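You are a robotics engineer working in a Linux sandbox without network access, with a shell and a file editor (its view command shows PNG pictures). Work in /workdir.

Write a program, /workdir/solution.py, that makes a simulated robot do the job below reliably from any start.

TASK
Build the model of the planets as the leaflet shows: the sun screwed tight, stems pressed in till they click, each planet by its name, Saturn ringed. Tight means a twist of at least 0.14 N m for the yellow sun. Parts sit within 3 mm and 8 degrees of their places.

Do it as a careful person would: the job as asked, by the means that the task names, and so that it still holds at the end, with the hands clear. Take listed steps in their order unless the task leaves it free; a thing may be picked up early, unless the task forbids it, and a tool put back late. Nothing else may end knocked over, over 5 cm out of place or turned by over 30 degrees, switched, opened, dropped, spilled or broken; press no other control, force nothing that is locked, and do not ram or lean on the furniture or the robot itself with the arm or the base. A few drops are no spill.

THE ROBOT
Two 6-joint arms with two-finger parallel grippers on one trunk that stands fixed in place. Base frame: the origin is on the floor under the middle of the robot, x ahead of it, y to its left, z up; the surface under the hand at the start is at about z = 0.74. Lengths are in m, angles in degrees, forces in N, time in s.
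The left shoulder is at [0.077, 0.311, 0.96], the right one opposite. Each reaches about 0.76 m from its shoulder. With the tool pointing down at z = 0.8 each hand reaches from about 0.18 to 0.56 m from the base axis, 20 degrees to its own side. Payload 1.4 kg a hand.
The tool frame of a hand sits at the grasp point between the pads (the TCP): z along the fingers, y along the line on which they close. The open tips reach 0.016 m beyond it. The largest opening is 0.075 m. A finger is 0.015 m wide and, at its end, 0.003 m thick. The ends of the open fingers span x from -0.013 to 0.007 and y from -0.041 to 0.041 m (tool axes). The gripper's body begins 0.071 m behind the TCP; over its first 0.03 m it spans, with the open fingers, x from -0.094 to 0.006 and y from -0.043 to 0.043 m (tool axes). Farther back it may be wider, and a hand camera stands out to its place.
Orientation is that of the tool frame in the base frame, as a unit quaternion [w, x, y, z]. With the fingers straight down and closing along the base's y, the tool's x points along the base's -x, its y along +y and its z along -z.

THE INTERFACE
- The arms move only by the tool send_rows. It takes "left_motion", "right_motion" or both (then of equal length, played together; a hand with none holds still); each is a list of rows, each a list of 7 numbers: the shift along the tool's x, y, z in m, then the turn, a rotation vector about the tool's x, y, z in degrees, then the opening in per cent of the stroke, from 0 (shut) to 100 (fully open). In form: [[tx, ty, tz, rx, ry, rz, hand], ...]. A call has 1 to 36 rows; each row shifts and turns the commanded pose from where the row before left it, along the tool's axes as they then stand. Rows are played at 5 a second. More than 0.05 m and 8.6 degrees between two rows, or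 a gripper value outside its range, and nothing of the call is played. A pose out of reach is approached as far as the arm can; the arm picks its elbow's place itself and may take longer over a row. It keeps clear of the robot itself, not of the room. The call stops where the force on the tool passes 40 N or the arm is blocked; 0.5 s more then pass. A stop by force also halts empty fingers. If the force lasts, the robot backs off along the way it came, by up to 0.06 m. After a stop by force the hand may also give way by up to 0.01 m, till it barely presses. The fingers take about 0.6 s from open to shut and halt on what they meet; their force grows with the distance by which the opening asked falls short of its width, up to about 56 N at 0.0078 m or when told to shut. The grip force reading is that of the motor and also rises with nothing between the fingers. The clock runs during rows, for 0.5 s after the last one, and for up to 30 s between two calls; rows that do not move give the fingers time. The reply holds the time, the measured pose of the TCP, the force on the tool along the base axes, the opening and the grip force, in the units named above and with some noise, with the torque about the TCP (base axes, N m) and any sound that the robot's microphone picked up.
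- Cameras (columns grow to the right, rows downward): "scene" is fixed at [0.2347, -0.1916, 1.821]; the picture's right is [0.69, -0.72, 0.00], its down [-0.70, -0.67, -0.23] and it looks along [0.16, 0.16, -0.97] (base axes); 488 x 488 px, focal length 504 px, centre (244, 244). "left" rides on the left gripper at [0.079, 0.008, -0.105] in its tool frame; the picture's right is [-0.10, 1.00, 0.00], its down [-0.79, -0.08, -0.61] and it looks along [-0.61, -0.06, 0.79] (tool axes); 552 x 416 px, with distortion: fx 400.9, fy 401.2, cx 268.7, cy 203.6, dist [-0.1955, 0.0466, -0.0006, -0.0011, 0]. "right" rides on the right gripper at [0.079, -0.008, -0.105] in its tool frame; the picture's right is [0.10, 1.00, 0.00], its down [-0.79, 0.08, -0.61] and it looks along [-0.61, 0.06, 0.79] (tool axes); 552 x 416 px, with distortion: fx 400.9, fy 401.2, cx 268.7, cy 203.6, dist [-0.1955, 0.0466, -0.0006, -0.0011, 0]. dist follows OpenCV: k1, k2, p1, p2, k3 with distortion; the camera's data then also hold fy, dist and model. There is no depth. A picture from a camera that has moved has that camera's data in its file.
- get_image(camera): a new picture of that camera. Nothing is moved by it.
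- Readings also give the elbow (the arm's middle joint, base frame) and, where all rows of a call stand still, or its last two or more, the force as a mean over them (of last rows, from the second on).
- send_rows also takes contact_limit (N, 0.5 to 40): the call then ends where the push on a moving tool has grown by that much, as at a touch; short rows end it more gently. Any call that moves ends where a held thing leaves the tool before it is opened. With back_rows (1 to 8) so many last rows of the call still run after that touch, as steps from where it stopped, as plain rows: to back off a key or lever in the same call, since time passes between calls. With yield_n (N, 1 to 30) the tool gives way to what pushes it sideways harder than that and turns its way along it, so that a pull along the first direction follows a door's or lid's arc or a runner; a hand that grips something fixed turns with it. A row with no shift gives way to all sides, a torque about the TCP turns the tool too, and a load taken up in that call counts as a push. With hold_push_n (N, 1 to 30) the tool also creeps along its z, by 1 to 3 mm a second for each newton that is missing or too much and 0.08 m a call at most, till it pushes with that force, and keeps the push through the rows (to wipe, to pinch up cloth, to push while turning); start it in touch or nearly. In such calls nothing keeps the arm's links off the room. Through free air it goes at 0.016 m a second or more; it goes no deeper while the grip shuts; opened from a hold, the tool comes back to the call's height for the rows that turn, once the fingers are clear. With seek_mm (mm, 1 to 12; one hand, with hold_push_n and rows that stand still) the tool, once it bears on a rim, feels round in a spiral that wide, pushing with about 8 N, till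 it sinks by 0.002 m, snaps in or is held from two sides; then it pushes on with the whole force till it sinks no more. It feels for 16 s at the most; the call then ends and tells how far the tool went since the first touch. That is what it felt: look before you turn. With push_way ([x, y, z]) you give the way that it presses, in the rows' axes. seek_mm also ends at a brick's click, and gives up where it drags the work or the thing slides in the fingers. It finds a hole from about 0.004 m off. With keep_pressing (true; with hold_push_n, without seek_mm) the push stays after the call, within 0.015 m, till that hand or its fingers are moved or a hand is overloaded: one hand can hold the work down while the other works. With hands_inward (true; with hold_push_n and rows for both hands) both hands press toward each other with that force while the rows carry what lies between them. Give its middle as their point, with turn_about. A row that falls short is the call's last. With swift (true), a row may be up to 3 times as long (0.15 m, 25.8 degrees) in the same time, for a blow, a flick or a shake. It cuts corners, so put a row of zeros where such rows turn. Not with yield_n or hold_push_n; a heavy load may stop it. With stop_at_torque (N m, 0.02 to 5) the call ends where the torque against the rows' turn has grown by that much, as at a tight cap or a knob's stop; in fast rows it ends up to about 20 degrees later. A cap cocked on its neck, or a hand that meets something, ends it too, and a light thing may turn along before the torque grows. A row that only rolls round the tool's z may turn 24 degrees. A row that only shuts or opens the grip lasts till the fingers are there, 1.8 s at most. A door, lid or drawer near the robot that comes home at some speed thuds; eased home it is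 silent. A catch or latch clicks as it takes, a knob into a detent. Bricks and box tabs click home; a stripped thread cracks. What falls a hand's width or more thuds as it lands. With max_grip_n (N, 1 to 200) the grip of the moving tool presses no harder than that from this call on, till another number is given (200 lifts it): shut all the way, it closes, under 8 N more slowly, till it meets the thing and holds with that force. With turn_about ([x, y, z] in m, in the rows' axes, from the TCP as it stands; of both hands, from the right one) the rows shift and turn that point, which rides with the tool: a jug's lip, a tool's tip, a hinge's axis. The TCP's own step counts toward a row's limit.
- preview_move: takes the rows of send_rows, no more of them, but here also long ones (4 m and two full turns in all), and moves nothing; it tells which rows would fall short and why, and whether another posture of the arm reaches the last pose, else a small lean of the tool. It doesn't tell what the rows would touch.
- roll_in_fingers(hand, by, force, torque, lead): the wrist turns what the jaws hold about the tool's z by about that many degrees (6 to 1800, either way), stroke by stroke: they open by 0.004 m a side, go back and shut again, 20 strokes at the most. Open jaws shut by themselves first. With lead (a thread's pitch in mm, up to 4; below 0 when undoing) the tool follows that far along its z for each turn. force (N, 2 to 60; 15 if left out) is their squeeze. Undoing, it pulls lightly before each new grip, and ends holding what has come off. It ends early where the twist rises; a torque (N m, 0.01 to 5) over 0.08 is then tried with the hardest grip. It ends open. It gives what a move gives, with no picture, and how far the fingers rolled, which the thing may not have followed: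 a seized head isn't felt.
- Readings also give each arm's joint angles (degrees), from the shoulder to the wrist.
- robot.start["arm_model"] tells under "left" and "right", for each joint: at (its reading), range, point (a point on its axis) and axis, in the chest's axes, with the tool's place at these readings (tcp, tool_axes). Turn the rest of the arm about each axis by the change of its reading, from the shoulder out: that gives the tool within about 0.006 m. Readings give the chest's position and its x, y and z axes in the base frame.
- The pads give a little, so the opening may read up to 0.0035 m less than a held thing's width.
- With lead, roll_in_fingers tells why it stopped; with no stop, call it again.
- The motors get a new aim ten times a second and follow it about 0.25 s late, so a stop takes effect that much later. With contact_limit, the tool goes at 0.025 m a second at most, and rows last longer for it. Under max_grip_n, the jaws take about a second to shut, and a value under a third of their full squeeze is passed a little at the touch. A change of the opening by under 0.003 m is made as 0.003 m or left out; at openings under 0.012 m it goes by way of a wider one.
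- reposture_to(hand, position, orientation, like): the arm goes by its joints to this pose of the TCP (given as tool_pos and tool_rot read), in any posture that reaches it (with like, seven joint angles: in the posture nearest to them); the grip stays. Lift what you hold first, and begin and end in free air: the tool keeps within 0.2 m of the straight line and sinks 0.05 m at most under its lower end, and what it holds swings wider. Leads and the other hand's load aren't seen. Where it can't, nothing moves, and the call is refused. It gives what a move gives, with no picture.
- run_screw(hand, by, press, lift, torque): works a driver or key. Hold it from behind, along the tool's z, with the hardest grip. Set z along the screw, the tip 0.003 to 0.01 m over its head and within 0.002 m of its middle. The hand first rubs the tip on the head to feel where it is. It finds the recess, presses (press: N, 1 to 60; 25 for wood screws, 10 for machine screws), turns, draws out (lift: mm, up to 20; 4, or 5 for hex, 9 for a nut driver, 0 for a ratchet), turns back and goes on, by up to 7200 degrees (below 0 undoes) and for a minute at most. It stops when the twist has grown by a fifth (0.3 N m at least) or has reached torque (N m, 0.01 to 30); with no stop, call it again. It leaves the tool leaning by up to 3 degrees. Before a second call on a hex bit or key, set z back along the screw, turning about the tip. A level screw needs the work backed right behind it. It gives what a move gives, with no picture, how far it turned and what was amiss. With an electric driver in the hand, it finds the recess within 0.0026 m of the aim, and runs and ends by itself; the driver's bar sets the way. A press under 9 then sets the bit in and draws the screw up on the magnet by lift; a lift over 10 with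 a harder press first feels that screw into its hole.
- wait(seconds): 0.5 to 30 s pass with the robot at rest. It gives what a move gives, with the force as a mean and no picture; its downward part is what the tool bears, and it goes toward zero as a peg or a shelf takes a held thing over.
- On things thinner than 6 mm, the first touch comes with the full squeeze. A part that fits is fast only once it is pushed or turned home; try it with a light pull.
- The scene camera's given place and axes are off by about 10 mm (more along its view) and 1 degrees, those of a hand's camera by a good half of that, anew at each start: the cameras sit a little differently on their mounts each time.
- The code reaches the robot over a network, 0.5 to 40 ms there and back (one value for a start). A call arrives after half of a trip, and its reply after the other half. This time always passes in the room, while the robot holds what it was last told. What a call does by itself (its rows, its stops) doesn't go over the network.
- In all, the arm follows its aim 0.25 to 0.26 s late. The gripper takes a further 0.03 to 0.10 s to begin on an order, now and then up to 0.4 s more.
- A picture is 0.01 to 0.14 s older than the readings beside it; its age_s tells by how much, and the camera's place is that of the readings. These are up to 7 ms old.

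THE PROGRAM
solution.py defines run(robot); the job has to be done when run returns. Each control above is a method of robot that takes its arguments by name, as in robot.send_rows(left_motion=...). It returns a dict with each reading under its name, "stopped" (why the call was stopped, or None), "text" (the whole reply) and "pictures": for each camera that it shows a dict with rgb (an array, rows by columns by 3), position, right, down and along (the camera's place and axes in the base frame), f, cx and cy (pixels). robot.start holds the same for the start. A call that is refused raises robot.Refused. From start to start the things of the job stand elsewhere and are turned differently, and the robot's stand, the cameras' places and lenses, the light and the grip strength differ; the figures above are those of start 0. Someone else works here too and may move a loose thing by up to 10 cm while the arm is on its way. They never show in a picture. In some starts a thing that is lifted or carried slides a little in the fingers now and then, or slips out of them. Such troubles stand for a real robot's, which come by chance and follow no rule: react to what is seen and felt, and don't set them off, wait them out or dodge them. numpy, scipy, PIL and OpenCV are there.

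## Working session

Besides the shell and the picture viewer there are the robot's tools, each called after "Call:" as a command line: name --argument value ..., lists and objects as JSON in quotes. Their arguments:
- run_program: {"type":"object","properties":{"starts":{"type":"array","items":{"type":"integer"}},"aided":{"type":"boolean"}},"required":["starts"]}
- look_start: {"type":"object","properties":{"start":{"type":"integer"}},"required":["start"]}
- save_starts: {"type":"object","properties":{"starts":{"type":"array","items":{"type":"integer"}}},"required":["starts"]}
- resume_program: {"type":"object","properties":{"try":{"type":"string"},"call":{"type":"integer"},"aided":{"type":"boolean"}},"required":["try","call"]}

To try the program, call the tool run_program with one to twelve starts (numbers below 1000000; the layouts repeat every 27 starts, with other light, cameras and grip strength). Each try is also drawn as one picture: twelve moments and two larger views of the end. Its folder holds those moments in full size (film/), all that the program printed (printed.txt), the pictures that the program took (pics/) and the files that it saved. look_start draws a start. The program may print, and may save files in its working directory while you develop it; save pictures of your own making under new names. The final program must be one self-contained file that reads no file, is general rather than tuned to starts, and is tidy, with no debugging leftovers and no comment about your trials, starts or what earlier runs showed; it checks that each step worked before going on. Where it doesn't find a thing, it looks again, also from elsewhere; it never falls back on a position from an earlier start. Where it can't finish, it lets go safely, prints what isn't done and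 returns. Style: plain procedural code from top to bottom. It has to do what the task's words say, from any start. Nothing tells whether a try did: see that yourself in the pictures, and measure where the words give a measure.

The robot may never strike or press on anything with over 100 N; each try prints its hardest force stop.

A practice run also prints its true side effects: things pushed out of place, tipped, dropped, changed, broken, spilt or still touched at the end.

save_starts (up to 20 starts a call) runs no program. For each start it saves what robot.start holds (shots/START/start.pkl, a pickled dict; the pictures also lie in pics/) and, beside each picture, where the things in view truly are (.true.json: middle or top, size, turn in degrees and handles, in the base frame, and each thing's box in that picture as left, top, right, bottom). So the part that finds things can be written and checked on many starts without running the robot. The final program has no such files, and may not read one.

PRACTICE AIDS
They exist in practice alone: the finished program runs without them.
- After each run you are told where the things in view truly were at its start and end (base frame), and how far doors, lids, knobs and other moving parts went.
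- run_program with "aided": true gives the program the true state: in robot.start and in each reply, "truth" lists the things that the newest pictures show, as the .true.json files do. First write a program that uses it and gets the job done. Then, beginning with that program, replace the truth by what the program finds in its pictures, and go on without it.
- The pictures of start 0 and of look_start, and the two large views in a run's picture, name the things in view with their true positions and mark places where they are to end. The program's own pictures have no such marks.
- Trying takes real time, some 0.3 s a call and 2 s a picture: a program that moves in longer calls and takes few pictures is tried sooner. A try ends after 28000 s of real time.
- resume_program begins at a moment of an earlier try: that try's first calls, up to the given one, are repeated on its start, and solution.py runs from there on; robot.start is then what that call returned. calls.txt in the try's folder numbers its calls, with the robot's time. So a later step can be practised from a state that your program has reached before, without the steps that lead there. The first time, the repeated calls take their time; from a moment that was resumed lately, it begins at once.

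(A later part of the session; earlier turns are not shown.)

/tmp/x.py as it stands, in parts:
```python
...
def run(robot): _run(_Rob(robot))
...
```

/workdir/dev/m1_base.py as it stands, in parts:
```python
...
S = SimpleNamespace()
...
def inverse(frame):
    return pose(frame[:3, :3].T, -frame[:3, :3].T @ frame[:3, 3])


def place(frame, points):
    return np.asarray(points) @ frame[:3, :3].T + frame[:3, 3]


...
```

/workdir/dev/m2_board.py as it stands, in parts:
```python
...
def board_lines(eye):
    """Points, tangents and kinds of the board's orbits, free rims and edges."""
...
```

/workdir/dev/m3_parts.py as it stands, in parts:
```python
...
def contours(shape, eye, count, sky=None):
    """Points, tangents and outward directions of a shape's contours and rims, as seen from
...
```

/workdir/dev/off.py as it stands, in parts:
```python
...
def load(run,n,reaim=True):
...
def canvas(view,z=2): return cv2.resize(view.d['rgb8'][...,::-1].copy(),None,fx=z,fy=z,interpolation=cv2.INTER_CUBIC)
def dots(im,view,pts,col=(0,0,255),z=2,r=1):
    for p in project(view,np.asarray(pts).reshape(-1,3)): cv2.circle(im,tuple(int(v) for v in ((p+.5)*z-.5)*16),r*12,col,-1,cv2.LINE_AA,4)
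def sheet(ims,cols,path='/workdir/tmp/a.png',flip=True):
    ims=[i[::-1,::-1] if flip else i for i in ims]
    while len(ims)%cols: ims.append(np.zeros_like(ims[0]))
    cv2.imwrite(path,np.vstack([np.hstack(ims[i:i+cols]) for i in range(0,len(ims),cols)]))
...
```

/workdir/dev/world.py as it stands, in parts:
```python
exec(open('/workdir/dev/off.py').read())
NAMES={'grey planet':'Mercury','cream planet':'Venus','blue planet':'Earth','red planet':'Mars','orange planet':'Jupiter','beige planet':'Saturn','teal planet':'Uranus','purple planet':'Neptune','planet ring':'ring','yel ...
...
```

```bash
cd /workdir; ls runs | tail -6; for s in 41 47 59 60; do echo == $s; ls -la --time-style=full-iso runs/040_start$s/v001.pkl runs/040_start$s/printed.txt | awk '{print $7,$9}'; grep -E 'DONE|FAILED' runs/040_start$s/printed.txt | sed 's/<persist.*//' | cut -c1-120 | head -42; done
```

```text
038_start3
039_start3
040_start41
040_start47
040_start59
040_start60
== 41
04:34:46.403146489 runs/040_start41/printed.txt
03:48:11.847982153 runs/040_start41/v001.pkl
[160 c86] DONE take_stock 160 s, wall 169
[233 c144] FAILED the post part is not where it was come_to<drag_post<bring_board_near
[460 c285] DONE bring_board_near 300 s, wall 462
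[509 c332] FAILED the sun part is not where it was come_to<screw_sun
[930 c585] DONE screw_sun 470 s, wall 955
[947 c598] FAILED the long part was missed take<take<fetch<set_stem
[1123 c702] DONE set_stem_Venus 193 s, wall 1168
[1171 c748] DONE set_stem_Mars 48 s, wall 1226
[1221 c794] FAILED the stem for Saturn did not click set_stem
[1466 c1027] FAILED the long part did not go into its place insert<insert<put_in_rack<set_aside<free_hands
[1656 c1143] DONE set_stem_Saturn 485 s, wall 1842
[1776 c1209] FAILED the place for the long part is not in sight hover<insert<insert<put_in_rack<stand_up
[1784 c1216] FAILED the place for the long part is not in sight hover<insert<insert<put_in_rack<set_aside
[2017 c1336] FAILED the long part is not where it was come_to<take<take<lay_out<take_lying
[2183 c1422] FAILED the long part was missed take<take<take_lying<stand_up<fetch
[2467 c1587] FAILED the place for the long part is not in sight hover<insert<insert<put_in_rack<stand_up
[2475 c1594] FAILED the place for the long part is not in sight hover<insert<insert<put_in_rack<set_aside
[2726 c1725] FAILED the place for the long part is not in sight hover<insert<insert<put_in_rack<stand_up
[2726 c1725] FAILED a step failed five times persist
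[2733 c1732] FAILED the place for the long part is not in sight hover<insert<insert<put_in_rack<set_aside
== 47
04:51:29.899664209 runs/040_start47/printed.txt
03:48:08.196491031 runs/040_start47/v001.pkl
[181 c106] DONE take_stock 181 s, wall 184
[258 c143] FAILED the post part is not where it was come_to<drag_post<bring_board_near
[344 c197] DONE bring_board_near 162 s, wall 339
[721 c439] DONE screw_sun 378 s, wall 731
[728 c442] FAILED the long part is not where it was come_to<take<take<fetch<set_stem
[883 c522] FAILED the sun part is not where it was come_to<drag_post<bring_board_near
[1214 c765] DONE set_stem_Venus 492 s, wall 1237
[1260 c808] DONE set_stem_Mars 46 s, wall 1298
[1311 c857] DONE set_stem_Saturn 51 s, wall 1367
[1358 c900] DONE set_stem_Neptune 47 s, wall 1426
[1402 c941] DONE set_stem_Mercury 44 s, wall 1487
[1451 c988] DONE set_stem_Earth 49 s, wall 1547
[1502 c1037] DONE set_stem_Jupiter 51 s, wall 1611
[1548 c1067] FAILED the short part was missed take<take<lay_out<take_lying<stand_up
[1807 c1227] FAILED the sun part is not where it was come_to<drag_post<bring_board_near
[2328 c1627] FAILED the short part did not go into its place insert<insert<put_in_rack<stand_up<fetch
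[2335 c1633] FAILED the place for the short part is not in sight hover<insert<insert<put_in_rack<set_aside
[2667 c1836] DONE set_stem_Uranus 1165 s, wall 2888
[2714 c1877] DONE set_planet_Venus 48 s, wall 2946
[2767 c1934] DONE set_planet_Mars 53 s, wall 3018
[2812 c1974] DONE set_planet_Saturn 45 s, wall 3073
[2890 c2029] FAILED Neptune is not in its place confirm<leave<set_planet
[3059 c2133] FAILED the Neptune part was not found search<take_stock<take_stock
[3226 c2239] FAILED the Neptune part was not found search<take_stock<take_stock
[3408 c2347] FAILED the Neptune part was not found search<take_stock<take_stock
[3574 c2451] FAILED the Neptune part was not found search<take_stock<take_stock
[3574 c2451] FAILED a step failed five times persist
== 59
04:18:24.723105084 runs/040_start59/printed.txt
03:48:11.886813551 runs/040_start59/v001.pkl
[158 c83] DONE take_stock 158 s, wall 165
[248 c150] DONE bring_board_near 89 s, wall 249
[586 c379] DONE screw_sun 338 s, wall 609
[626 c419] DONE set_stem_Venus 41 s, wall 660
[699 c481] DONE set_stem_Mars 72 s, wall 758
[743 c525] DONE set_stem_Saturn 44 s, wall 810
[821 c589] DONE set_stem_Neptune 78 s, wall 910
[890 c648] DONE set_stem_Mercury 69 s, wall 1005
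[946 c697] DONE set_stem_Earth 55 s, wall 1080
[992 c741] DONE set_stem_Jupiter 47 s, wall 1139
[1046 c761] FAILED the short part is not where it was come_to<take<take<lay_out<take_lying
[1225 c859] FAILED the short part was missed take<take<lay_out<take_lying<stand_up
[1401 c951] FAILED the short part was missed take<take<lay_out<take_lying<stand_up
[1573 c1040] FAILED the short part was missed take<take<lay_out<take_lying<stand_up
[1738 c1118] FAILED the short part is not where it was come_to<take<take<lay_out<take_lying
[1738 c1118] FAILED a step failed five times persist
== 60
04:26:14.043124879 runs/040_start60/printed.txt
03:48:11.933058884 runs/040_start60/v001.pkl
[158 c85] DONE take_stock 158 s, wall 164
[249 c161] DONE bring_board_near 91 s, wall 249
[584 c387] DONE screw_sun 336 s, wall 605
[590 c390] FAILED the long part is not where it was come_to<take<take<fetch<set_stem
[735 c490] DONE set_stem_Venus 151 s, wall 767
[780 c535] DONE set_stem_Mars 45 s, wall 819
[827 c581] DONE set_stem_Saturn 48 s, wall 879
[875 c627] DONE set_stem_Neptune 48 s, wall 937
[924 c678] FAILED the stem for Mercury did not click set_stem
[1127 c809] DONE set_stem_Mercury 252 s, wall 1243
[1172 c852] DONE set_stem_Earth 45 s, wall 1298
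[1214 c891] DONE set_stem_Jupiter 42 s, wall 1350
[1264 c940] DONE set_stem_Uranus 50 s, wall 1408
[1308 c976] DONE set_planet_Venus 45 s, wall 1461
[1362 c1025] DONE set_planet_Mars 54 s, wall 1548
[1413 c1071] DONE set_planet_Saturn 51 s, wall 1613
[1461 c1116] DONE set_planet_Neptune 48 s, wall 1689
[1509 c1158] DONE set_ring 48 s, wall 1763
[1557 c1201] DONE set_planet_Mercury 48 s, wall 1836
[1606 c1248] DONE set_planet_Earth 48 s, wall 1903
[1612 c1251] FAILED the Jupiter part is not where it was come_to<take<take<fetch<set_planet
[1718 c1318] FAILED the tray of the stems was not found find_tray<take_stock<take_stock
[1830 c1386] FAILED the tray of the stems was not found find_tray<take_stock<take_stock
[1943 c1454] FAILED the tray of the stems was not found find_tray<take_stock<take_stock
[2058 c1522] FAILED the tray of the stems was not found find_tray<take_stock<take_stock
[2058 c1522] FAILED a step failed five times persist
```

```bash
cd /workdir
cat > dev/lg.sh <<'E'
#!/bin/bash
# lg.sh run t0 t1 [width]: log lines between two sim times
awk -v a=$2 -v b=$3 '{ if (match($0,/^\[[0-9]+/)) t=substr($0,2,RLENGTH-1)+0; if (t>=a && t<=b) print }' /workdir/runs/$1/printed.txt | grep -v -E 'nudge|^checkpoint' | sed -e "s/{'max_grip_n': \([0-9]*\)} stop: None/grip\1/" -e 's/ \[\]$//' -e "s/\['hardest press.*//" -e 's/ lead \[.*//' | cut -c1-${4:-170}
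E
chmod +x dev/lg.sh; dev/lg.sh 040_start41 160 235; echo; dev/lg.sh 040_start41 490 510; echo; dev/lg.sh 040_start41 930 948; echo;  dev/lg.sh 040_start47 181 260
```

```text
[160 c86] board [471. 124.8 762. ] -9.2 parts post[341 146 762] long[429 514 785] long[470 507 786] long[515 508 786] long[560 509 787] short[468 437 772] short[514 437 7
[160 c86] DONE take_stock 160 s, wall 169
[166 c87] travel l [335.7 148.8 830.8] head-29 tilt15 room52
[166 c88] v41 post/placed ok q0.72 s1.00 at[339.9 145.6 761.4] d[ 0.7 -0.7 0.4] lean0.4 intool[14.8 -1.2 70.8]
[168 c91] v42 post/placed ok q0.77 s1.00 at[339.9 145.3 761.2] d[-0.1 -0.2 0.2] lean0.6 intool[ 4.8 0.2 44.1]
[173 c94] l grip25 F [-2.0, 0.3, -0.2] gap 0.0138 tool [334.4 149.3 788.2] tilt14.9 cmd-read [-0.2 -0.5 -0.3]
[177 c99] l grip200 F [-0.2, -0.3, 0.1] gap 0.04 tool [320.1 118.8 787.9] tilt15.6 cmd-read [-0.5 -0.4 0.1]
[185 c104] travel l [323.1 119.9 830. ] head-34 tilt15 room53
[185 c105] v44 post/placed ok q0.67 s1.00 at[326.5 114.9 760.9] d[ 0.2 -2.3 0.1] lean0.5 intool[11.1 -2.2 68. ]
[189 c110] v45 post/placed ok q0.73 s1.00 at[326.9 115.1 761.2] d[-0.3 0.4 -0.2] lean0.7 intool[ 4.4 1.2 42.9]
[194 c115] l grip25 F [1.8, 0.1, 0.0] gap 0.0138 tool [322. 118.9 789. ] tilt14.9 cmd-read [-2.1 0.7 -1.6]
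[202 c120] l grip200 F [-1.2, 0.9, -0.5] gap 0.04 tool [234.2 121.3 791. ] tilt19.1 cmd-read [-2.4 -0.3 -0.8]
[210 c125] travel l [239.8 119.3 831.1] head-45 tilt10 room43
[210 c126] v47 post/placed ok q0.73 s1.00 at[242.8 114.9 761.5] d[-0.3 -1.1 0.4] lean0.8 intool[ 6.3 -2.5 68.7]
[212 c128] v48 post/placed ok q0.76 s1.00 at[241.6 114.8 761.8] d[ 0.7 -0.8 -0.4] lean0.9 intool[ 1.8 -0.6 44.2]
[217 c133] l grip25 F [-1.7, 2.1, 0.0] gap 0.0138 tool [238.7 119.3 792.2] tilt9.6 cmd-read [ 2.5 -1.6 1.4]
[222 c137] l {} stop: stopped in row 2 (left hand): the held thing left the tool; the commanded pose is now the measured one F [2.1, -1.7, -2.0] gap 0.0 tool [332.6 56.8 
[224 c138] l grip200 F [-0.5, 0.1, 0.2] gap 0.04 tool [332.7 56.9 791.5] tilt7.6 cmd-read [-0.1 -0.1 0.1]
[233 c143] travel l [308.1 67.3 830.5] head-43 tilt15 room59
[233 c144] v50 post/placed FAIL q0.15 s1.00 at[312.3 63.4 761.7] d[0. 0. 0.] lean0.0 intool[ 9.8 -0.9 71.8]
[233 c144] FAILED the post part is not where it was come_to<drag_post<bring_board_near<persist<persist
Setback: the post part is not where it was
[235 c146] l grip200 F [1.5, -1.5, 0.1] gap 0.0518 tool [303.7 73.5 832. ] tilt14.2 cmd-read [ 2.7 -3.1 1.7]

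[490 c309] v95 sun/held q0.79/0.76 s0.79 d[-0. 0. 0.] lean0.4 intool[-3.3 -0.  4. ] gap0.0515
[490 c309] v95 post/placed ok q0.75 s0.80 at[261.3 10. 762.1] d[0.4 0.1 0.7] lean0.8 intool[38.9 -1.6 85.7]
[492 c311] v96 sun/held q0.82/0.82 s0.79 d[ 0. -0. -0.] lean0.2 intool[-3.3 -0.1 4. ] gap0.0515
[492 c311] v96 post/placed ok q0.83 s0.87 at[260.3 10.1 762.7] d[ 0.4 -0.1 0.3] lean0.6 intool[28.4 -0.8 72.7]
[494 c315] v97 sun/held q0.79/0.79 s0.79 d[ 0. -0. -0.] lean0.8 intool[-3.3 -0.1 4. ] gap0.0515
[494 c315] v97 post/placed ok q0.80 s0.76 at[259.5  9.6 762.9] d[0.4 0.1 0.6] lean0.5 intool[25.4 -0.6 67.4]
[497 c319] v98 sun/held q0.79/0.79 s0.79 d[-0. 0. -0.] lean0.5 intool[-3.3 -0.  4. ] gap0.0515
[497 c319] v98 post/placed ok q0.83 s0.70 at[259.8  9.6 762.8] d[ 0.5 -0.1 0.4] lean0.3 intool[25.  0.6 65.3]
[500 c322] push4/0 off [-1.8 0.8 -4.5] lean1.1 F [-0.5, 2.0, 2.6] T [-0.28, 0.07, -0.05]
[500 c323] v99 sun/held q0.82/0.82 s0.79 d[ 0.1 -0.  0.1] lean1.1 intool[-3.3 -0.  4. ] gap0.0515
[500 c323] v99 post/placed ok q0.82 s0.53 at[258.  10.1 762.5] d[ 0.6 -0.  0.1] lean0.1 intool[22.2 0.3 60.2]
[500 c323] sunk? True [ 0.  0.3 -4.3] est [258.5 10.2 824.3] true ('planet board', [0.385, 0.071, 0.77], 0)
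[500 c323] IN sun 11
[501 c324] push5/0 off [-0.3 0.2 -4.7] lean1.1 F [0.1, 2.9, 4.4] T [-0.09, 0.09, -0.06]
[501 c325] v100 sun/held q0.82/0.82 s0.79 d[ 0. -0. 0.] lean1.1 intool[-3.2 -0.  4.1] gap0.0515
[501 c325] v100 post/placed ok q0.82 s0.53 at[257.6 10. 762.2] d[ 0.5 -0.  0.1] lean0.1 intool[22.3 0.3 60.2]
[503 c326] SEAT sun [ 1.2 -0.1 -3.2] ('planet board', [0.385, 0.071, 0.77], 0)
[504 c327] l grip200 F [1.7, -0.2, 1.1] gap 0.0666 tool [257.2 12.4 827.4] tilt25.0 cmd-read [-2.3 -0.5 -1.6]
[506 c329] v101 sun/placed ok q0.73 s1.00 at[259.4 10.5 825.7] d[ 1.5 0.4 -0.4] lean0.0 intool[11.4 -0.1 32.5]
[506 c329] shows sun 101 True
[509 c331] travel l [258.3 11.5 879.9] head-56 tilt0 room30
[509 c332] v102 sun/placed FAIL q0.23 s1.00 at[259.9  9. 825.9] d[0. 0. 0.] lean0.0 intool[-2.4 -0.3 52.9]
[509 c332] FAILED the sun part is not where it was come_to<screw_sun<persist<persist<run
Setback: the sun part is not where it was

[930 c585] DONE screw_sun 470 s, wall 955
[937 c586] travel l [418.4 495.2 863.6] head29 tilt15 room48
[937 c587] v142 long/racked ok q0.73 s0.49 at[419.2 501.9 765.1] d[ 3.7 -3.4 -9.2] lean12.4 intool[25.8 10. 96.7]
[939 c589] v143 long/racked ok q0.64 s0.34 at[415.2 499. 768.5] d[ 3.8 -0.6 -4.6] lean15.6 intool[13.2 9.2 71.8]
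[942 c592] l grip200 F [1.4, 0.6, 1.2] gap 0.017 tool [409.2 483.9 823. ] tilt15.0 cmd-read [ 0.8 -0.2 0.5]
[946 c597] l grip200 F [0.4, 0.4, 0.2] gap 0.0 tool [410.2 484.5 825. ] tilt14.9 cmd-read [0.6 0.2 1.9]
[947 c598] FAILED the long part was missed take<take<fetch<set_stem<persist
Setback: the long part was missed

[181 c106] board [450.8 98.1 762. ] -1.1 parts post[319 101 762] long[442 387 785] long[483 397 786] long[528 396 786] long[574 395 786] short[481 325 771] short[526 324 
[181 c106] DONE take_stock 181 s, wall 184
[213 c108] travel l [314.3 104.3 830.8] head-38 tilt15 room53
[213 c109] v54 post/placed ok q0.72 s1.00 at[318.8 100.4 761.7] d[-0.1 -0.3 0.3] lean0.4 intool[12.5 -1.7 67.2]
[216 c113] v55 post/placed ok q0.76 s1.00 at[319.7 100.5 761.6] d[-0.6 0.6 0.3] lean0.6 intool[ 4.9 1. 42.8]
[220 c116] l grip25 F [0.1, 0.4, 0.9] gap 0.0137 tool [314.9 105.7 790.3] tilt14.8 cmd-read [-1.3 0.6 -2.7]
[228 c121] l grip200 F [-0.6, 1.1, 0.1] gap 0.04 tool [306.7 40.1 792.1] tilt6.3 cmd-read [-0.4 -1.1 -0.5]
[236 c125] travel l [303.9 44.1 830.9] head-46 tilt15 room59
[236 c126] v57 post/placed ok q0.76 s1.00 at[307.5 38.3 761.9] d[-0.9 -1.4 0.4] lean0.7 intool[14.9 -0.9 72.1]
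[238 c128] v58 post/placed ok q0.77 s1.00 at[307.5 37.7 761.9] d[-0.4 -0.5 0. ] lean0.9 intool[ 5.3 -1. 42.8]
[243 c133] l grip25 F [-0.5, 2.2, -0.4] gap 0.014 tool [302.7 44.2 790.6] tilt14.4 cmd-read [-0.2 -2.7 3.6]
[250 c138] l grip200 F [0.4, 0.6, 0.6] gap 0.0403 tool [288.5 11.2 790.5] tilt10.7 cmd-read [-0.2 -0.5 0.8]
[258 c142] travel l [291.6 13.5 830.8] head-51 tilt15 room58
[258 c143] v60 post/placed FAIL q0.24 s1.00 at[295.2  9. 762. ] d[0. 0. 0.] lean0.0 intool[15.8 -0. 71. ]
[258 c143] FAILED the post part is not where it was come_to<drag_post<bring_board_near<persist<persist
Setback: the post part is not where it was
[260 c145] l grip200 F [-0.8, 2.0, 0.4] gap 0.0518 tool [293.6 12.3 834.7] tilt15.3 cmd-read [-0.3 -0.4 -0.1]
```

```bash
cd /workdir; cat > dev/ov.py <<'E'
# ov.py cols zoom run:n ... : views with the believed parts drawn in (as pickled with the view)
exec(open('/workdir/dev/off.py').read())
cols,z=int(sys.argv[1]),float(sys.argv[2]); ims=[]
for a in sys.argv[3:]:
    if ':' in a: run,a=a.split(':')
    d=pickle.load(open(f'/workdir/runs/{run}/v{int(a):03d}.pkl','rb')); vars(S).update(d['extra']); S.board=d['board']
    v=load(run,int(a),False); im=canvas(v,z)
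    for p in getattr(S,'parts',[]):
        if p.state=='held': continue
        eye=place(inverse(p.frame),v.camera[:3,3])
        if place(inverse(v.camera),p.frame[:3,3])[2]>0.03: dots(im,v,place(p.frame,contours(p.shape,eye,16)[0]),z=z)
    pts=place(S.board,board_lines(np.zeros(3))[0][::3]); dots(im,v,pts[place(inverse(v.camera),pts)[:,2]>0.05],(0,255,0),z=z)
    im=im[::-1,::-1].copy(); cv2.putText(im,f"{run[4:]} {a} {d['hand'][0]} {d['who'][:30]}",(3,14),0,0.45,(0,0,255),1); ims.append(im)
sheet(ims,cols,flip=False)
E
python3 dev/ov.py 3 0.9 040_start41:49 50 102 142 040_start47:59 60
```

```text
(no output)
```

View /workdir/tmp/a.png

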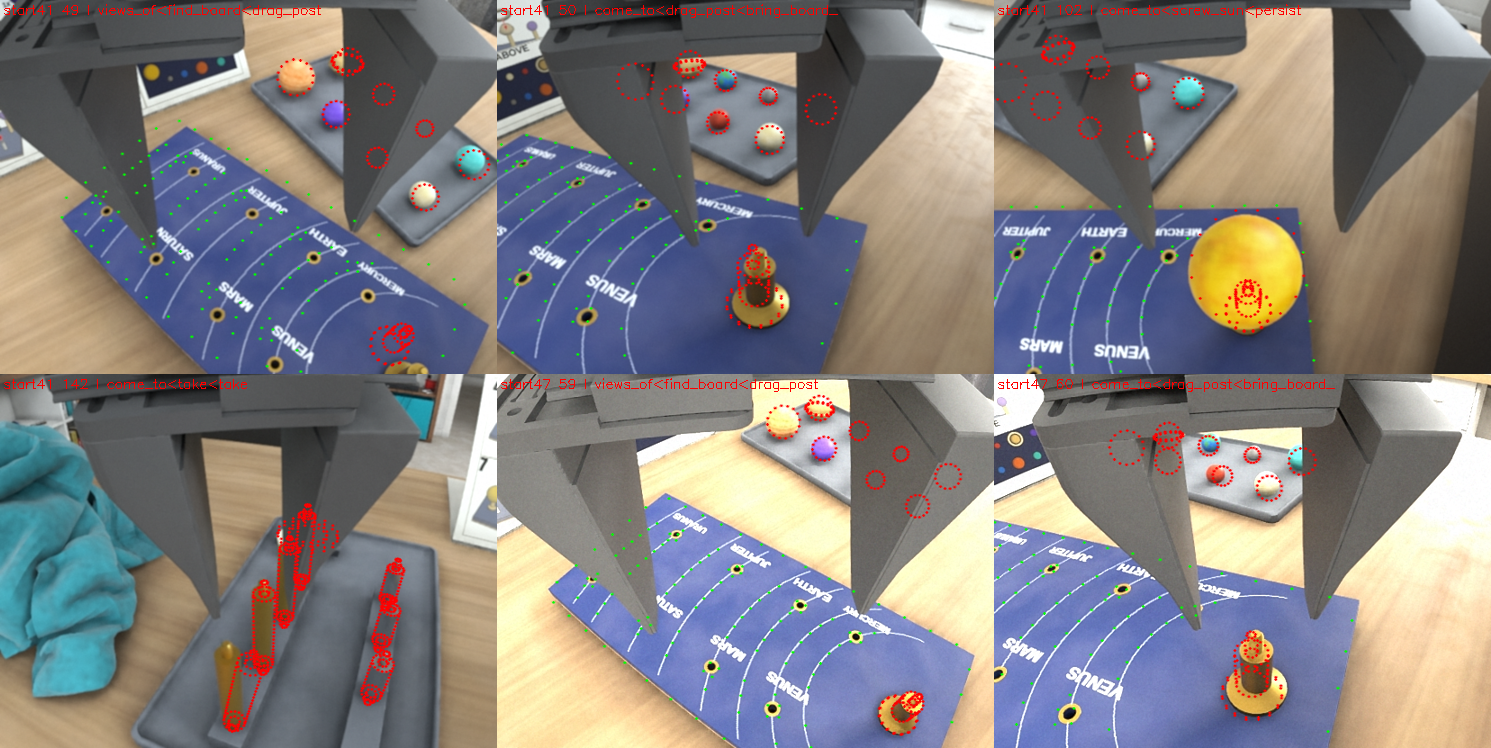

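```bash
cd /workdir; dev/lg.sh 040_start41 1195 1225 150; echo; dev/lg.sh 040_start60 900 926 150; echo;  dev/lg.sh 040_start60 584 591; dev/lg.sh 040_start47 721 729; for s in 41 47 60; do grep -E '\] board \[' runs/040_start$s/printed.txt | sed -E 's/(Mercury|Venus|Earth|Mars|Saturn|Uranus|Neptune)\[[^]]*\] ?//g' | cut -c1-330 | head -4; echo; done
```

```text
[1198 c769] travel l [410.1 149.9 865.9] head-23 tilt15 room51
[1198 c770] v195 long/held q0.79/0.82 s0.61 d[-0. -0.1 -0.1] lean0.1 intool[ 9.4 -0.1 57.9] gap0.0106
[1198 c770] v195 hole/placed ok q1.00 s1.00 at[416.7 147.8 762.3] d[0. 0. 0.3] lean0.1 intool[ 20.1  0.5 100.5]
[1199 c772] v196 long/held q0.80/0.79 s0.61 d[ 0. -0. 0.] lean0.7 intool[ 9.4 -0.1 57.9] gap0.0106
[1199 c772] v196 hole/placed ok q0.98 s1.00 at[416.4 147.6 761.7] d[-0. -0.  0.4] lean0.1 intool[24.5 -0.4 94. ]
[1200 c774] v197 long/held q0.79/0.79 s0.61 d[-0.  0.  0.1] lean0.2 intool[ 9.4 -0.1 58. ] gap0.0106
[1200 c774] v197 hole/placed ok q1.00 s0.71 at[416. 147.9 762.2] d[-0.  0.  0.1] lean0.0 intool[14.7 -1.4 77.1]
[1203 c778] v198 long/held q0.79/0.78 s0.62 d[-0. 0. -0.] lean0.2 intool[ 9.4 -0.1 57.9] gap0.0106
[1203 c778] v198 hole/placed ok q1.00 s0.25 at[415.2 147.1 762.2] d[ 0.1 -0.  0. ] lean0.0 intool[11.3 -1.4 69.8]
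[1205 c782] v199 long/held q0.75/0.77 s0.61 d[ 0. -0.  0.1] lean0.5 intool[ 9.5 -0.2 58.1] gap0.0106
[1205 c782] v199 hole/placed FAIL q0.00 s0.23 at[415.4 146.3 762.5] d[0. 0. 0.] lean0.0 intool[11. -0.8 66.3]
[1207 c783] push4/0 off [-1.4 1.3 -3.6] lean0.8 F [4.4, -0.5, 3.4] T [-0.01, 0.1, -0.05]
[1207 c784] v200 long/held q0.75/0.75 s0.61 d[0. 0. 0.] lean0.8 intool[ 9.5 -0.1 58.1] gap0.0106
[1207 c784] v200 hole/placed FAIL q0.00 s0.17 at[415.1 146.5 761.9] d[0. 0. 0.] lean0.0 intool[ 9.9 -0.8 65.2]
[1207 c784] sunk? True [-1.1 1.2 -3. ] est [414.5 147.5 798.9] true ('long gold stem', [0.423, 0.146, 0.8], 0)
[1207 c784] IN long 9
[1208 c785] push4/0 off [-0.8 1.9 -3.5] lean0.7 F [2.6, -1.3, 5.7] T [0.06, 0.11, 0.02]
[1209 c786] push5/0 off [-0.8 2.2 -3.7] lean0.4 F [1.8, -1.0, 7.4] T [0.05, 0.14, 0.02]
[1210 c787] push8/0 off [-1.3 2.2 -4.4] lean0.6 F [1.3, -0.9, 11.2] T [0.01, 0.16, 0.0]
[1211 c788] push11/0 off [-1.8 2.1 -4.9] lean0.6 F [-1.4, -0.8, 11.9] T [-0.01, 0.01, -0.02]
[1212 c789] push14/0 off [-2.3 2. -5.1] lean0.8 F [1.4, 0.7, 15.2] T [0.01, 0.1, 0.03]
[1213 c790] push17/0 off [-2.9 2.4 -5.6] lean0.9 F [-0.9, -0.4, 17.1] T [0.02, 0.05, -0.03]
[1214 c791] push20/0 off [-3.2 2.8 -6.3] lean0.9 F [1.7, -1.8, 20.4] T [0.01, 0.09, 0.01]
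[1216 c792] push23/0 off [-5.3 3.3 -7.3] lean1.2 F [-1.9, 0.4, 22.0] T [-0.09, -0.02, 0.02]
[1217 c793] push26/0 off [-7.4 4. -9. ] lean1.6 F [0.6, -1.8, 25.8] T [0.0, -0.01, -0.02]
[1221 c794] FAILED the stem for Saturn did not click set_stem<persist<persist<run<run
Setback: the stem for Saturn did not click

[900 c647] travel l [275.5 81.9 835.5] head16 tilt15 room50
[900 c648] v152 short/held q0.78/0.79 s0.46 d[ 0.1 0.1 -0. ] lean0.8 intool[ 1.1 -0.3 27.9] gap0.0108
[900 c648] v152 hole/placed ok q1.00 s1.00 at[280.7 86.7 762.1] d[-0.1 0.  0.2] lean0.0 intool[10.7 5.3 76.2]
[902 c650] v153 short/held q0.78/0.78 s0.45 d[-0. 0. 0.] lean0.3 intool[ 1.1 -0.2 27.9] gap0.0108
[902 c650] v153 hole/placed ok q0.96 s1.00 at[280.7 86.2 762.4] d[-0.1 0.  0.2] lean0.0 intool[ 9.9 -2.2 60.7]
[903 c652] v154 short/held q0.71/0.71 s0.45 d[ 0.  0. -0.1] lean0.2 intool[ 1.1 -0.2 27.8] gap0.0108
[903 c652] v154 hole/placed ok q0.98 s0.96 at[280.2 86.1 762.7] d[-0.1 0.  0.1] lean0.0 intool[ 7.5 -0.5 47.2]
[905 c656] v155 short/held q0.71/0.71 s0.45 d[ 0. 0. -0.] lean0.2 intool[ 1.1 -0.2 27.7] gap0.0108
[905 c656] v155 hole/placed ok q0.97 s0.62 at[279.9 85.3 762.6] d[-0.2 0.1 0. ] lean0.0 intool[ 5.1 -1.8 41.2]
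[908 c660] v156 short/held q0.66/0.68 s0.45 d[0. 0. 0.] lean0.2 intool[ 1.2 -0.2 27.8] gap0.0108
[908 c660] v156 hole/placed ok q0.96 s0.48 at[279.8 85.1 762.9] d[-0.2 0.1 -0. ] lean0.0 intool[ 3.5 -1.6 38.7]
[910 c664] v157 short/held q0.56/0.59 s0.45 d[ 0. -0. 0.] lean0.4 intool[ 1.2 -0.2 27.8] gap0.0108
[910 c664] v157 hole/placed ok q0.96 s0.58 at[279.7 85.1 762.9] d[-0.1 0.1 -0. ] lean0.0 intool[ 3.7 -0.4 36.7]
[912 c665] push4/0 off [-1.2 0.7 -4.8] lean0.3 F [0.6, -0.8, 2.5] T [0.0, -0.05, 0.01]
[912 c666] v158 short/held q0.71/0.71 s0.45 d[0. 0. 0.] lean0.3 intool[ 1.2 -0.2 27.8] gap0.0108
[912 c666] v158 hole/placed FAIL q0.00 s0.19 at[279.3 85.3 763. ] d[0. 0. 0.] lean0.0 intool[ 1.9 -0.8 32.9]
[912 c666] sunk? True [-0.8 0.4 -4.9] est [278.6 85.6 783.1] true ('short silver stem', [0.285, 0.086, 0.78], 0)
[912 c666] IN short 12
[913 c667] push4/0 off [-0.9 0.3 -8.3] lean0.1 F [0.7, -1.1, 1.7] T [0.05, 0.02, -0.04]
[914 c668] push5/0 off [-0.9 0.1 -8.8] lean0.1 F [2.6, -3.0, 4.8] T [0.08, 0.06, -0.01]
[915 c669] push8/0 off [-1.  0.2 -9.3] lean0.1 F [1.2, -1.4, 8.2] T [0.06, 0.0, 0.0]
[916 c670] push11/0 off [-1.1 0.1 -9.3] lean0.1 F [0.7, 0.8, 8.1] T [0.0, -0.05, 0.0]
[916 c671] push14/0 off [-1.1 0.1 -9.3] lean0.1 F [0.6, 0.1, 8.1] T [0.03, -0.1, -0.06]
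[917 c672] push17/0 off [-1.1 0.1 -9.3] lean0.1 F [-1.0, -0.1, 7.5] T [0.07, -0.07, 0.0]
[918 c673] push20/0 off [-1.1 0.1 -9.3] lean0.1 F [0.5, 0.4, 8.0] T [0.0, -0.04, -0.01]
[918 c674] push23/0 off [-1.1 0.1 -9.3] lean0.1 F [0.0, 1.3, 7.3] T [0.03, -0.1, -0.04]
[919 c675] push26/0 off [-1.1 0.1 -9.3] lean0.1 F [0.5, 0.9, 8.6] T [0.02, -0.07, -0.06]
[920 c676] push29/0 off [-1.1 0.1 -9.3] lean0.1 F [0.6, 0.8, 7.1] T [-0.01, -0.1, 0.0]
[920 c677] push32/0 off [-1.1 0.1 -9.3] lean0.1 F [0.2, 0.8, 7.6] T [0.03, -0.08, 0.05]
[924 c678] FAILED the stem for Mercury did not click set_stem<persist<persist<run<run
Setback: the stem for Mercury did not click

[584 c387] DONE screw_sun 336 s, wall 605
[590 c389] travel l [424.7 338.1 862.1] head6 tilt15 room50
[590 c390] v80 long/racked FAIL q0.27 s1.00 at[433.7 348.2 755.7] d[0. 0. 0.] lean11.7 intool[ 15.3  9.7 103.4]
[590 c390] FAILED the long part is not where it was come_to<take<take<fetch<set_stem
Setback: the long part is not where it was
[721 c439] DONE screw_sun 378 s, wall 731
[728 c441] travel l [432.6 404.5 861.8] head26 tilt15 room50
[728 c442] v109 long/racked FAIL q0.19 s1.00 at[447.1 397.6 756.2] d[0. 0. 0.] lean15.2 intool[ 16.9 -11.8 104.7]
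[728 c442] FAILED the long part is not where it was come_to<take<take<fetch<set_stem
Setback: the long part is not where it was
[160 c86] board [471. 124.8 762. ] -9.2 parts post[341 146 762] long[429 514 785] long[470 507 786] long[515 508 786] long[560 509 787] short[468 437 772] short[514 437 772] short[560 436 772] sun[626 431 769] short[404 381 749] Jupiter[629 -77 766] ring[620 517 758]
[345 c202] board [436.8 99.8 761.6] 16.5 parts post[310  62 762] long[424 506 786] long[470 507 786] long[514 508 786] long[561 508 786] short[468 437 772] short[514 438 772] short[560 437 772] sun[626 431 770] short[404 381 749] Jupiter[627 -79 767] ring[621 521 759]
[630 c399] board [375.2 74.3 761.6] 28.6 parts post[259  11 762] sun[260  11 824] long[423 502 787] long[469 507 786] long[514 508 786] long[561 509 787] short[468 437 773] short[514 437 773] short[559 438 772] short[405 381 749] Jupiter[626 -79 768] ring[624 521 761]
[1065 c658] board [374.6 73.4 761.9] 28.2 parts post[258  11 762] sun[258  11 818] long[424 506 786] long[470 507 786] long[515 508 786] long[561 509 786] short[469 436 772] short[514 437 773] short[559 437 772] short[405 381 748] Jupiter[626 -79 768] ring[622 521 760] 

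[181 c106] board [450.8 98.1 762. ] -1.1 parts post[319 101 762] long[442 387 785] long[483 397 786] long[528 396 786] long[574 395 786] short[481 325 771] short[526 324 771] short[573 324 771] sun[635 316 772] ring[635 403 757] short[394 365 748] Jupiter[ 631 -182  767] 
[344 c197] board [421.  43.7 761.9] 15.6 parts post[294   8 762] long[441 403 785] long[488 399 787] long[528 396 786] long[574 395 786] short[480 326 773] short[526 325 772] short[572 324 771] sun[638 315 770] ring[636 403 756] short[393 365 750] Jupiter[ 629 -183  768] 
[844 c500] board [422.9 41.3 761.8] 16.4 parts post[296   4 762] sun[296   4 817] long[435 393 785] long[482 397 786] long[528 396 786] long[574 395 786] short[480 327 773] short[525 325 773] short[570 325 773] ring[636 403 756] short[393 366 749] Jupiter[ 630 -181  767]
[969 c577] board [462.7  8.3 761.8] 26.5 parts post[345 -51 762] sun[345 -51 817] long[437 398 787] long[482 397 787] long[528 396 787] long[574 395 787] short[480 326 773] short[525 325 772] short[570 324 773] ring[635 403 757] short[393 365 748] Jupiter[ 628 -182  769] 

[158 c85] board [510.4 28.8 762. ] -64.5 parts post[454 148 762] long[432 343 785] long[479 347 786] long[524 345 787] long[570 346 786] short[432 277 773] short[477 276 773] short[522 276 773] short[568 274 772] sun[632 267 772] Jupiter[ 652 -267  767] ring[635 355 754]
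[694 c449] board [363.5 60.8 761.7] -43.3 parts post[267 151 762] sun[267 151 817] long[434 347 787] long[479 346 787] long[525 345 787] long[571 345 786] short[432 277 772] short[477 276 773] short[523 275 772] short[568 274 772] Jupiter[ 651 -267  768] ring[633 356 755]
[1083 c768] board [363.3 60.7 761.3] -43.3 parts post[267 151 761] sun[267 151 817] long[354 131 791] long[394  93 791] long[445  45 791] long[498  -4 791] short[433 276 773] short[477 275 773] short[522 275 773] short[568 273 772] ring[634 354 755] Jupiter[ 656 -264  763] 
```

```bash
cd /workdir; ls runs/040_start60 | grep -v -E '^v[0-9]|^ck_' ; sed -n 668,673p runs/040_start60/calls.txt | cut -c1-400; python3 dev/ov.py 3 0.9 040_start60:158 319 040_start47:548 549 550 040_start41:200; dev/lg.sh 040_start47 2812 2891 150 | grep -v -E 'held q' | tail -32
```

```text
calls.txt
film
film.png
pics
printed.txt
solution.py
668 913.6 s send_rows
669 914.8 s send_rows
670 915.5 s send_rows
671 916.2 s send_rows
672 916.9 s send_rows
673 917.6 s send_rows
[2812 c1974] shows Saturn 535 True
[2812 c1974] DONE set_planet_Saturn 45 s, wall 3073
[2817 c1976] travel r [ 553.9 -192.3 811.1] head53 tilt40 room60
[2817 c1977] v536 Neptune/loose ok q0.98 s1.00 at[ 558.2 -186.1 759.8] d[-1.  0.4 0.6] lean0.0 intool[25.9 -2.4 41.6]
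[2821 c1982] v537 Neptune/loose ok q0.92 s1.00 at[ 558.2 -185.  760.2] d[-1.  0.6 0.2] lean0.0 intool[ 9.  1.1 21.3]
[2825 c1987] r grip200 F [-0.7, -1.1, 1.9] gap 0.0349 tool [ 556. -190.3 762.9] tilt40.3 cmd-read [-7.5 1.8 -6.5]
[2829 c1992] r grip200 F [-0.5, -0.2, 1.5] gap 0.0281 tool [ 556. -190.  762.5] tilt40.0 cmd-read [-13.8  2.5 -10.5]
[2832 c1994] TOOK Neptune right tilt40 room60
[2837 c1997] travel r [385. -30.6 925. ] head40 tilt0 room5
[2840 c1999] travel r [547.1 103.7 884.6] head40 tilt40 room14
[2840 c2000] v540 long/placed ok q0.78 s0.55 at[548.2 107.1 763.1] d[-1.5 0.6 -0.4] lean0.2 intool[72.1 2.6 96.9]
[2844 c2002] v541 long/placed ok q0.79 s0.73 at[548.2 108.3 764.8] d[-1.7 0.9 -0.8] lean0.2 intool[57.5 1.5 81.8]
[2846 c2004] v542 long/placed ok q0.83 s0.78 at[549.3 107.6 765. ] d[-0.4 -1.2 0.1] lean0.3 intool[55.7 -0.1 76.7]
[2851 c2008] v543 long/placed ok q0.60 s0.77 at[549.9 106.2 764.6] d[ 0.6 -1.4 0.1] lean0.3 intool[57.9 -0.2 74.3]
[2855 c2012] v544 long/placed ok q0.87 s0.75 at[550.1 106.4 763.7] d[0.4 0. 0.8] lean0.3 intool[51.3 -0.2 70.8]
[2860 c2016] v545 long/placed ok q0.83 s0.73 at[550.6 106.5 763.7] d[-0.4 -0.2 0.3] lean0.3 intool[52.1 -0.2 69.2]
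[2865 c2018] push4/0 off [-0.1 -0.1 -3.2] lean0.3 F [1.1, -0.3, 2.1] T [0.03, -0.04, -0.01]
[2865 c2019] v546 long/placed ok q0.84 s0.76 at[550. 107.2 762. ] d[1.2 0.9 1.2] lean0.3 intool[48.6 1.5 67.2]
[2865 c2019] sunk? False [ 0.5 -0.7 -1.5] est [550.5 106.5 842.5] true ('purple planet', [0.551, 0.103, 0.842], 6)
[2874 c2020] push5/3 off [ 0.6 -0.1 -7.4] lean0.3 F [4.2, 4.3, 2.9] T [-0.07, -0.04, 0.01]
[2874 c2021] v547 long/placed ok q0.99 s0.61 at[550. 107.7 762. ] d[-0.2 0.4 0.2] lean0.3 intool[44.9 1.6 62.8]
[2874 c2021] sunk? True [ 0.7 -0.6 -7.4] est [550.6 107.1 836.6] true ('purple planet', [0.552, 0.103, 0.836], 6)
[2874 c2021] IN Neptune 34
[2878 c2022] push8/0 off [ 0. -0.9 -9.7] lean0.1 F [-6.9, -5.3, 6.5] T [-0.01, -0.14, -0.06]
[2878 c2023] v548 long/placed ok q0.91 s0.58 at[549.6 107.9 761.6] d[0.4 0.5 0.2] lean0.2 intool[43.2 1.6 61.7]
[2884 c2024] SEAT Neptune [ 2.2 0.2 -5.8] ('purple planet', [0.552, 0.103, 0.836], 6)
[2885 c2025] r grip200 F [-1.9, -1.5, 0.2] gap 0.0432 tool [546.1 103.1 839.8] tilt40.6 cmd-read [3. 1.3 3.9]
[2886 c2027] shows Neptune 549 False
[2890 c2028] travel r [530.6 91.8 860.9] head40 tilt40 room35
[2890 c2029] shows Neptune 550 False
[2890 c2029] FAILED Neptune is not in its place confirm<leave<set_planet<persist<persist
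Setback: Neptune is not in its place
```

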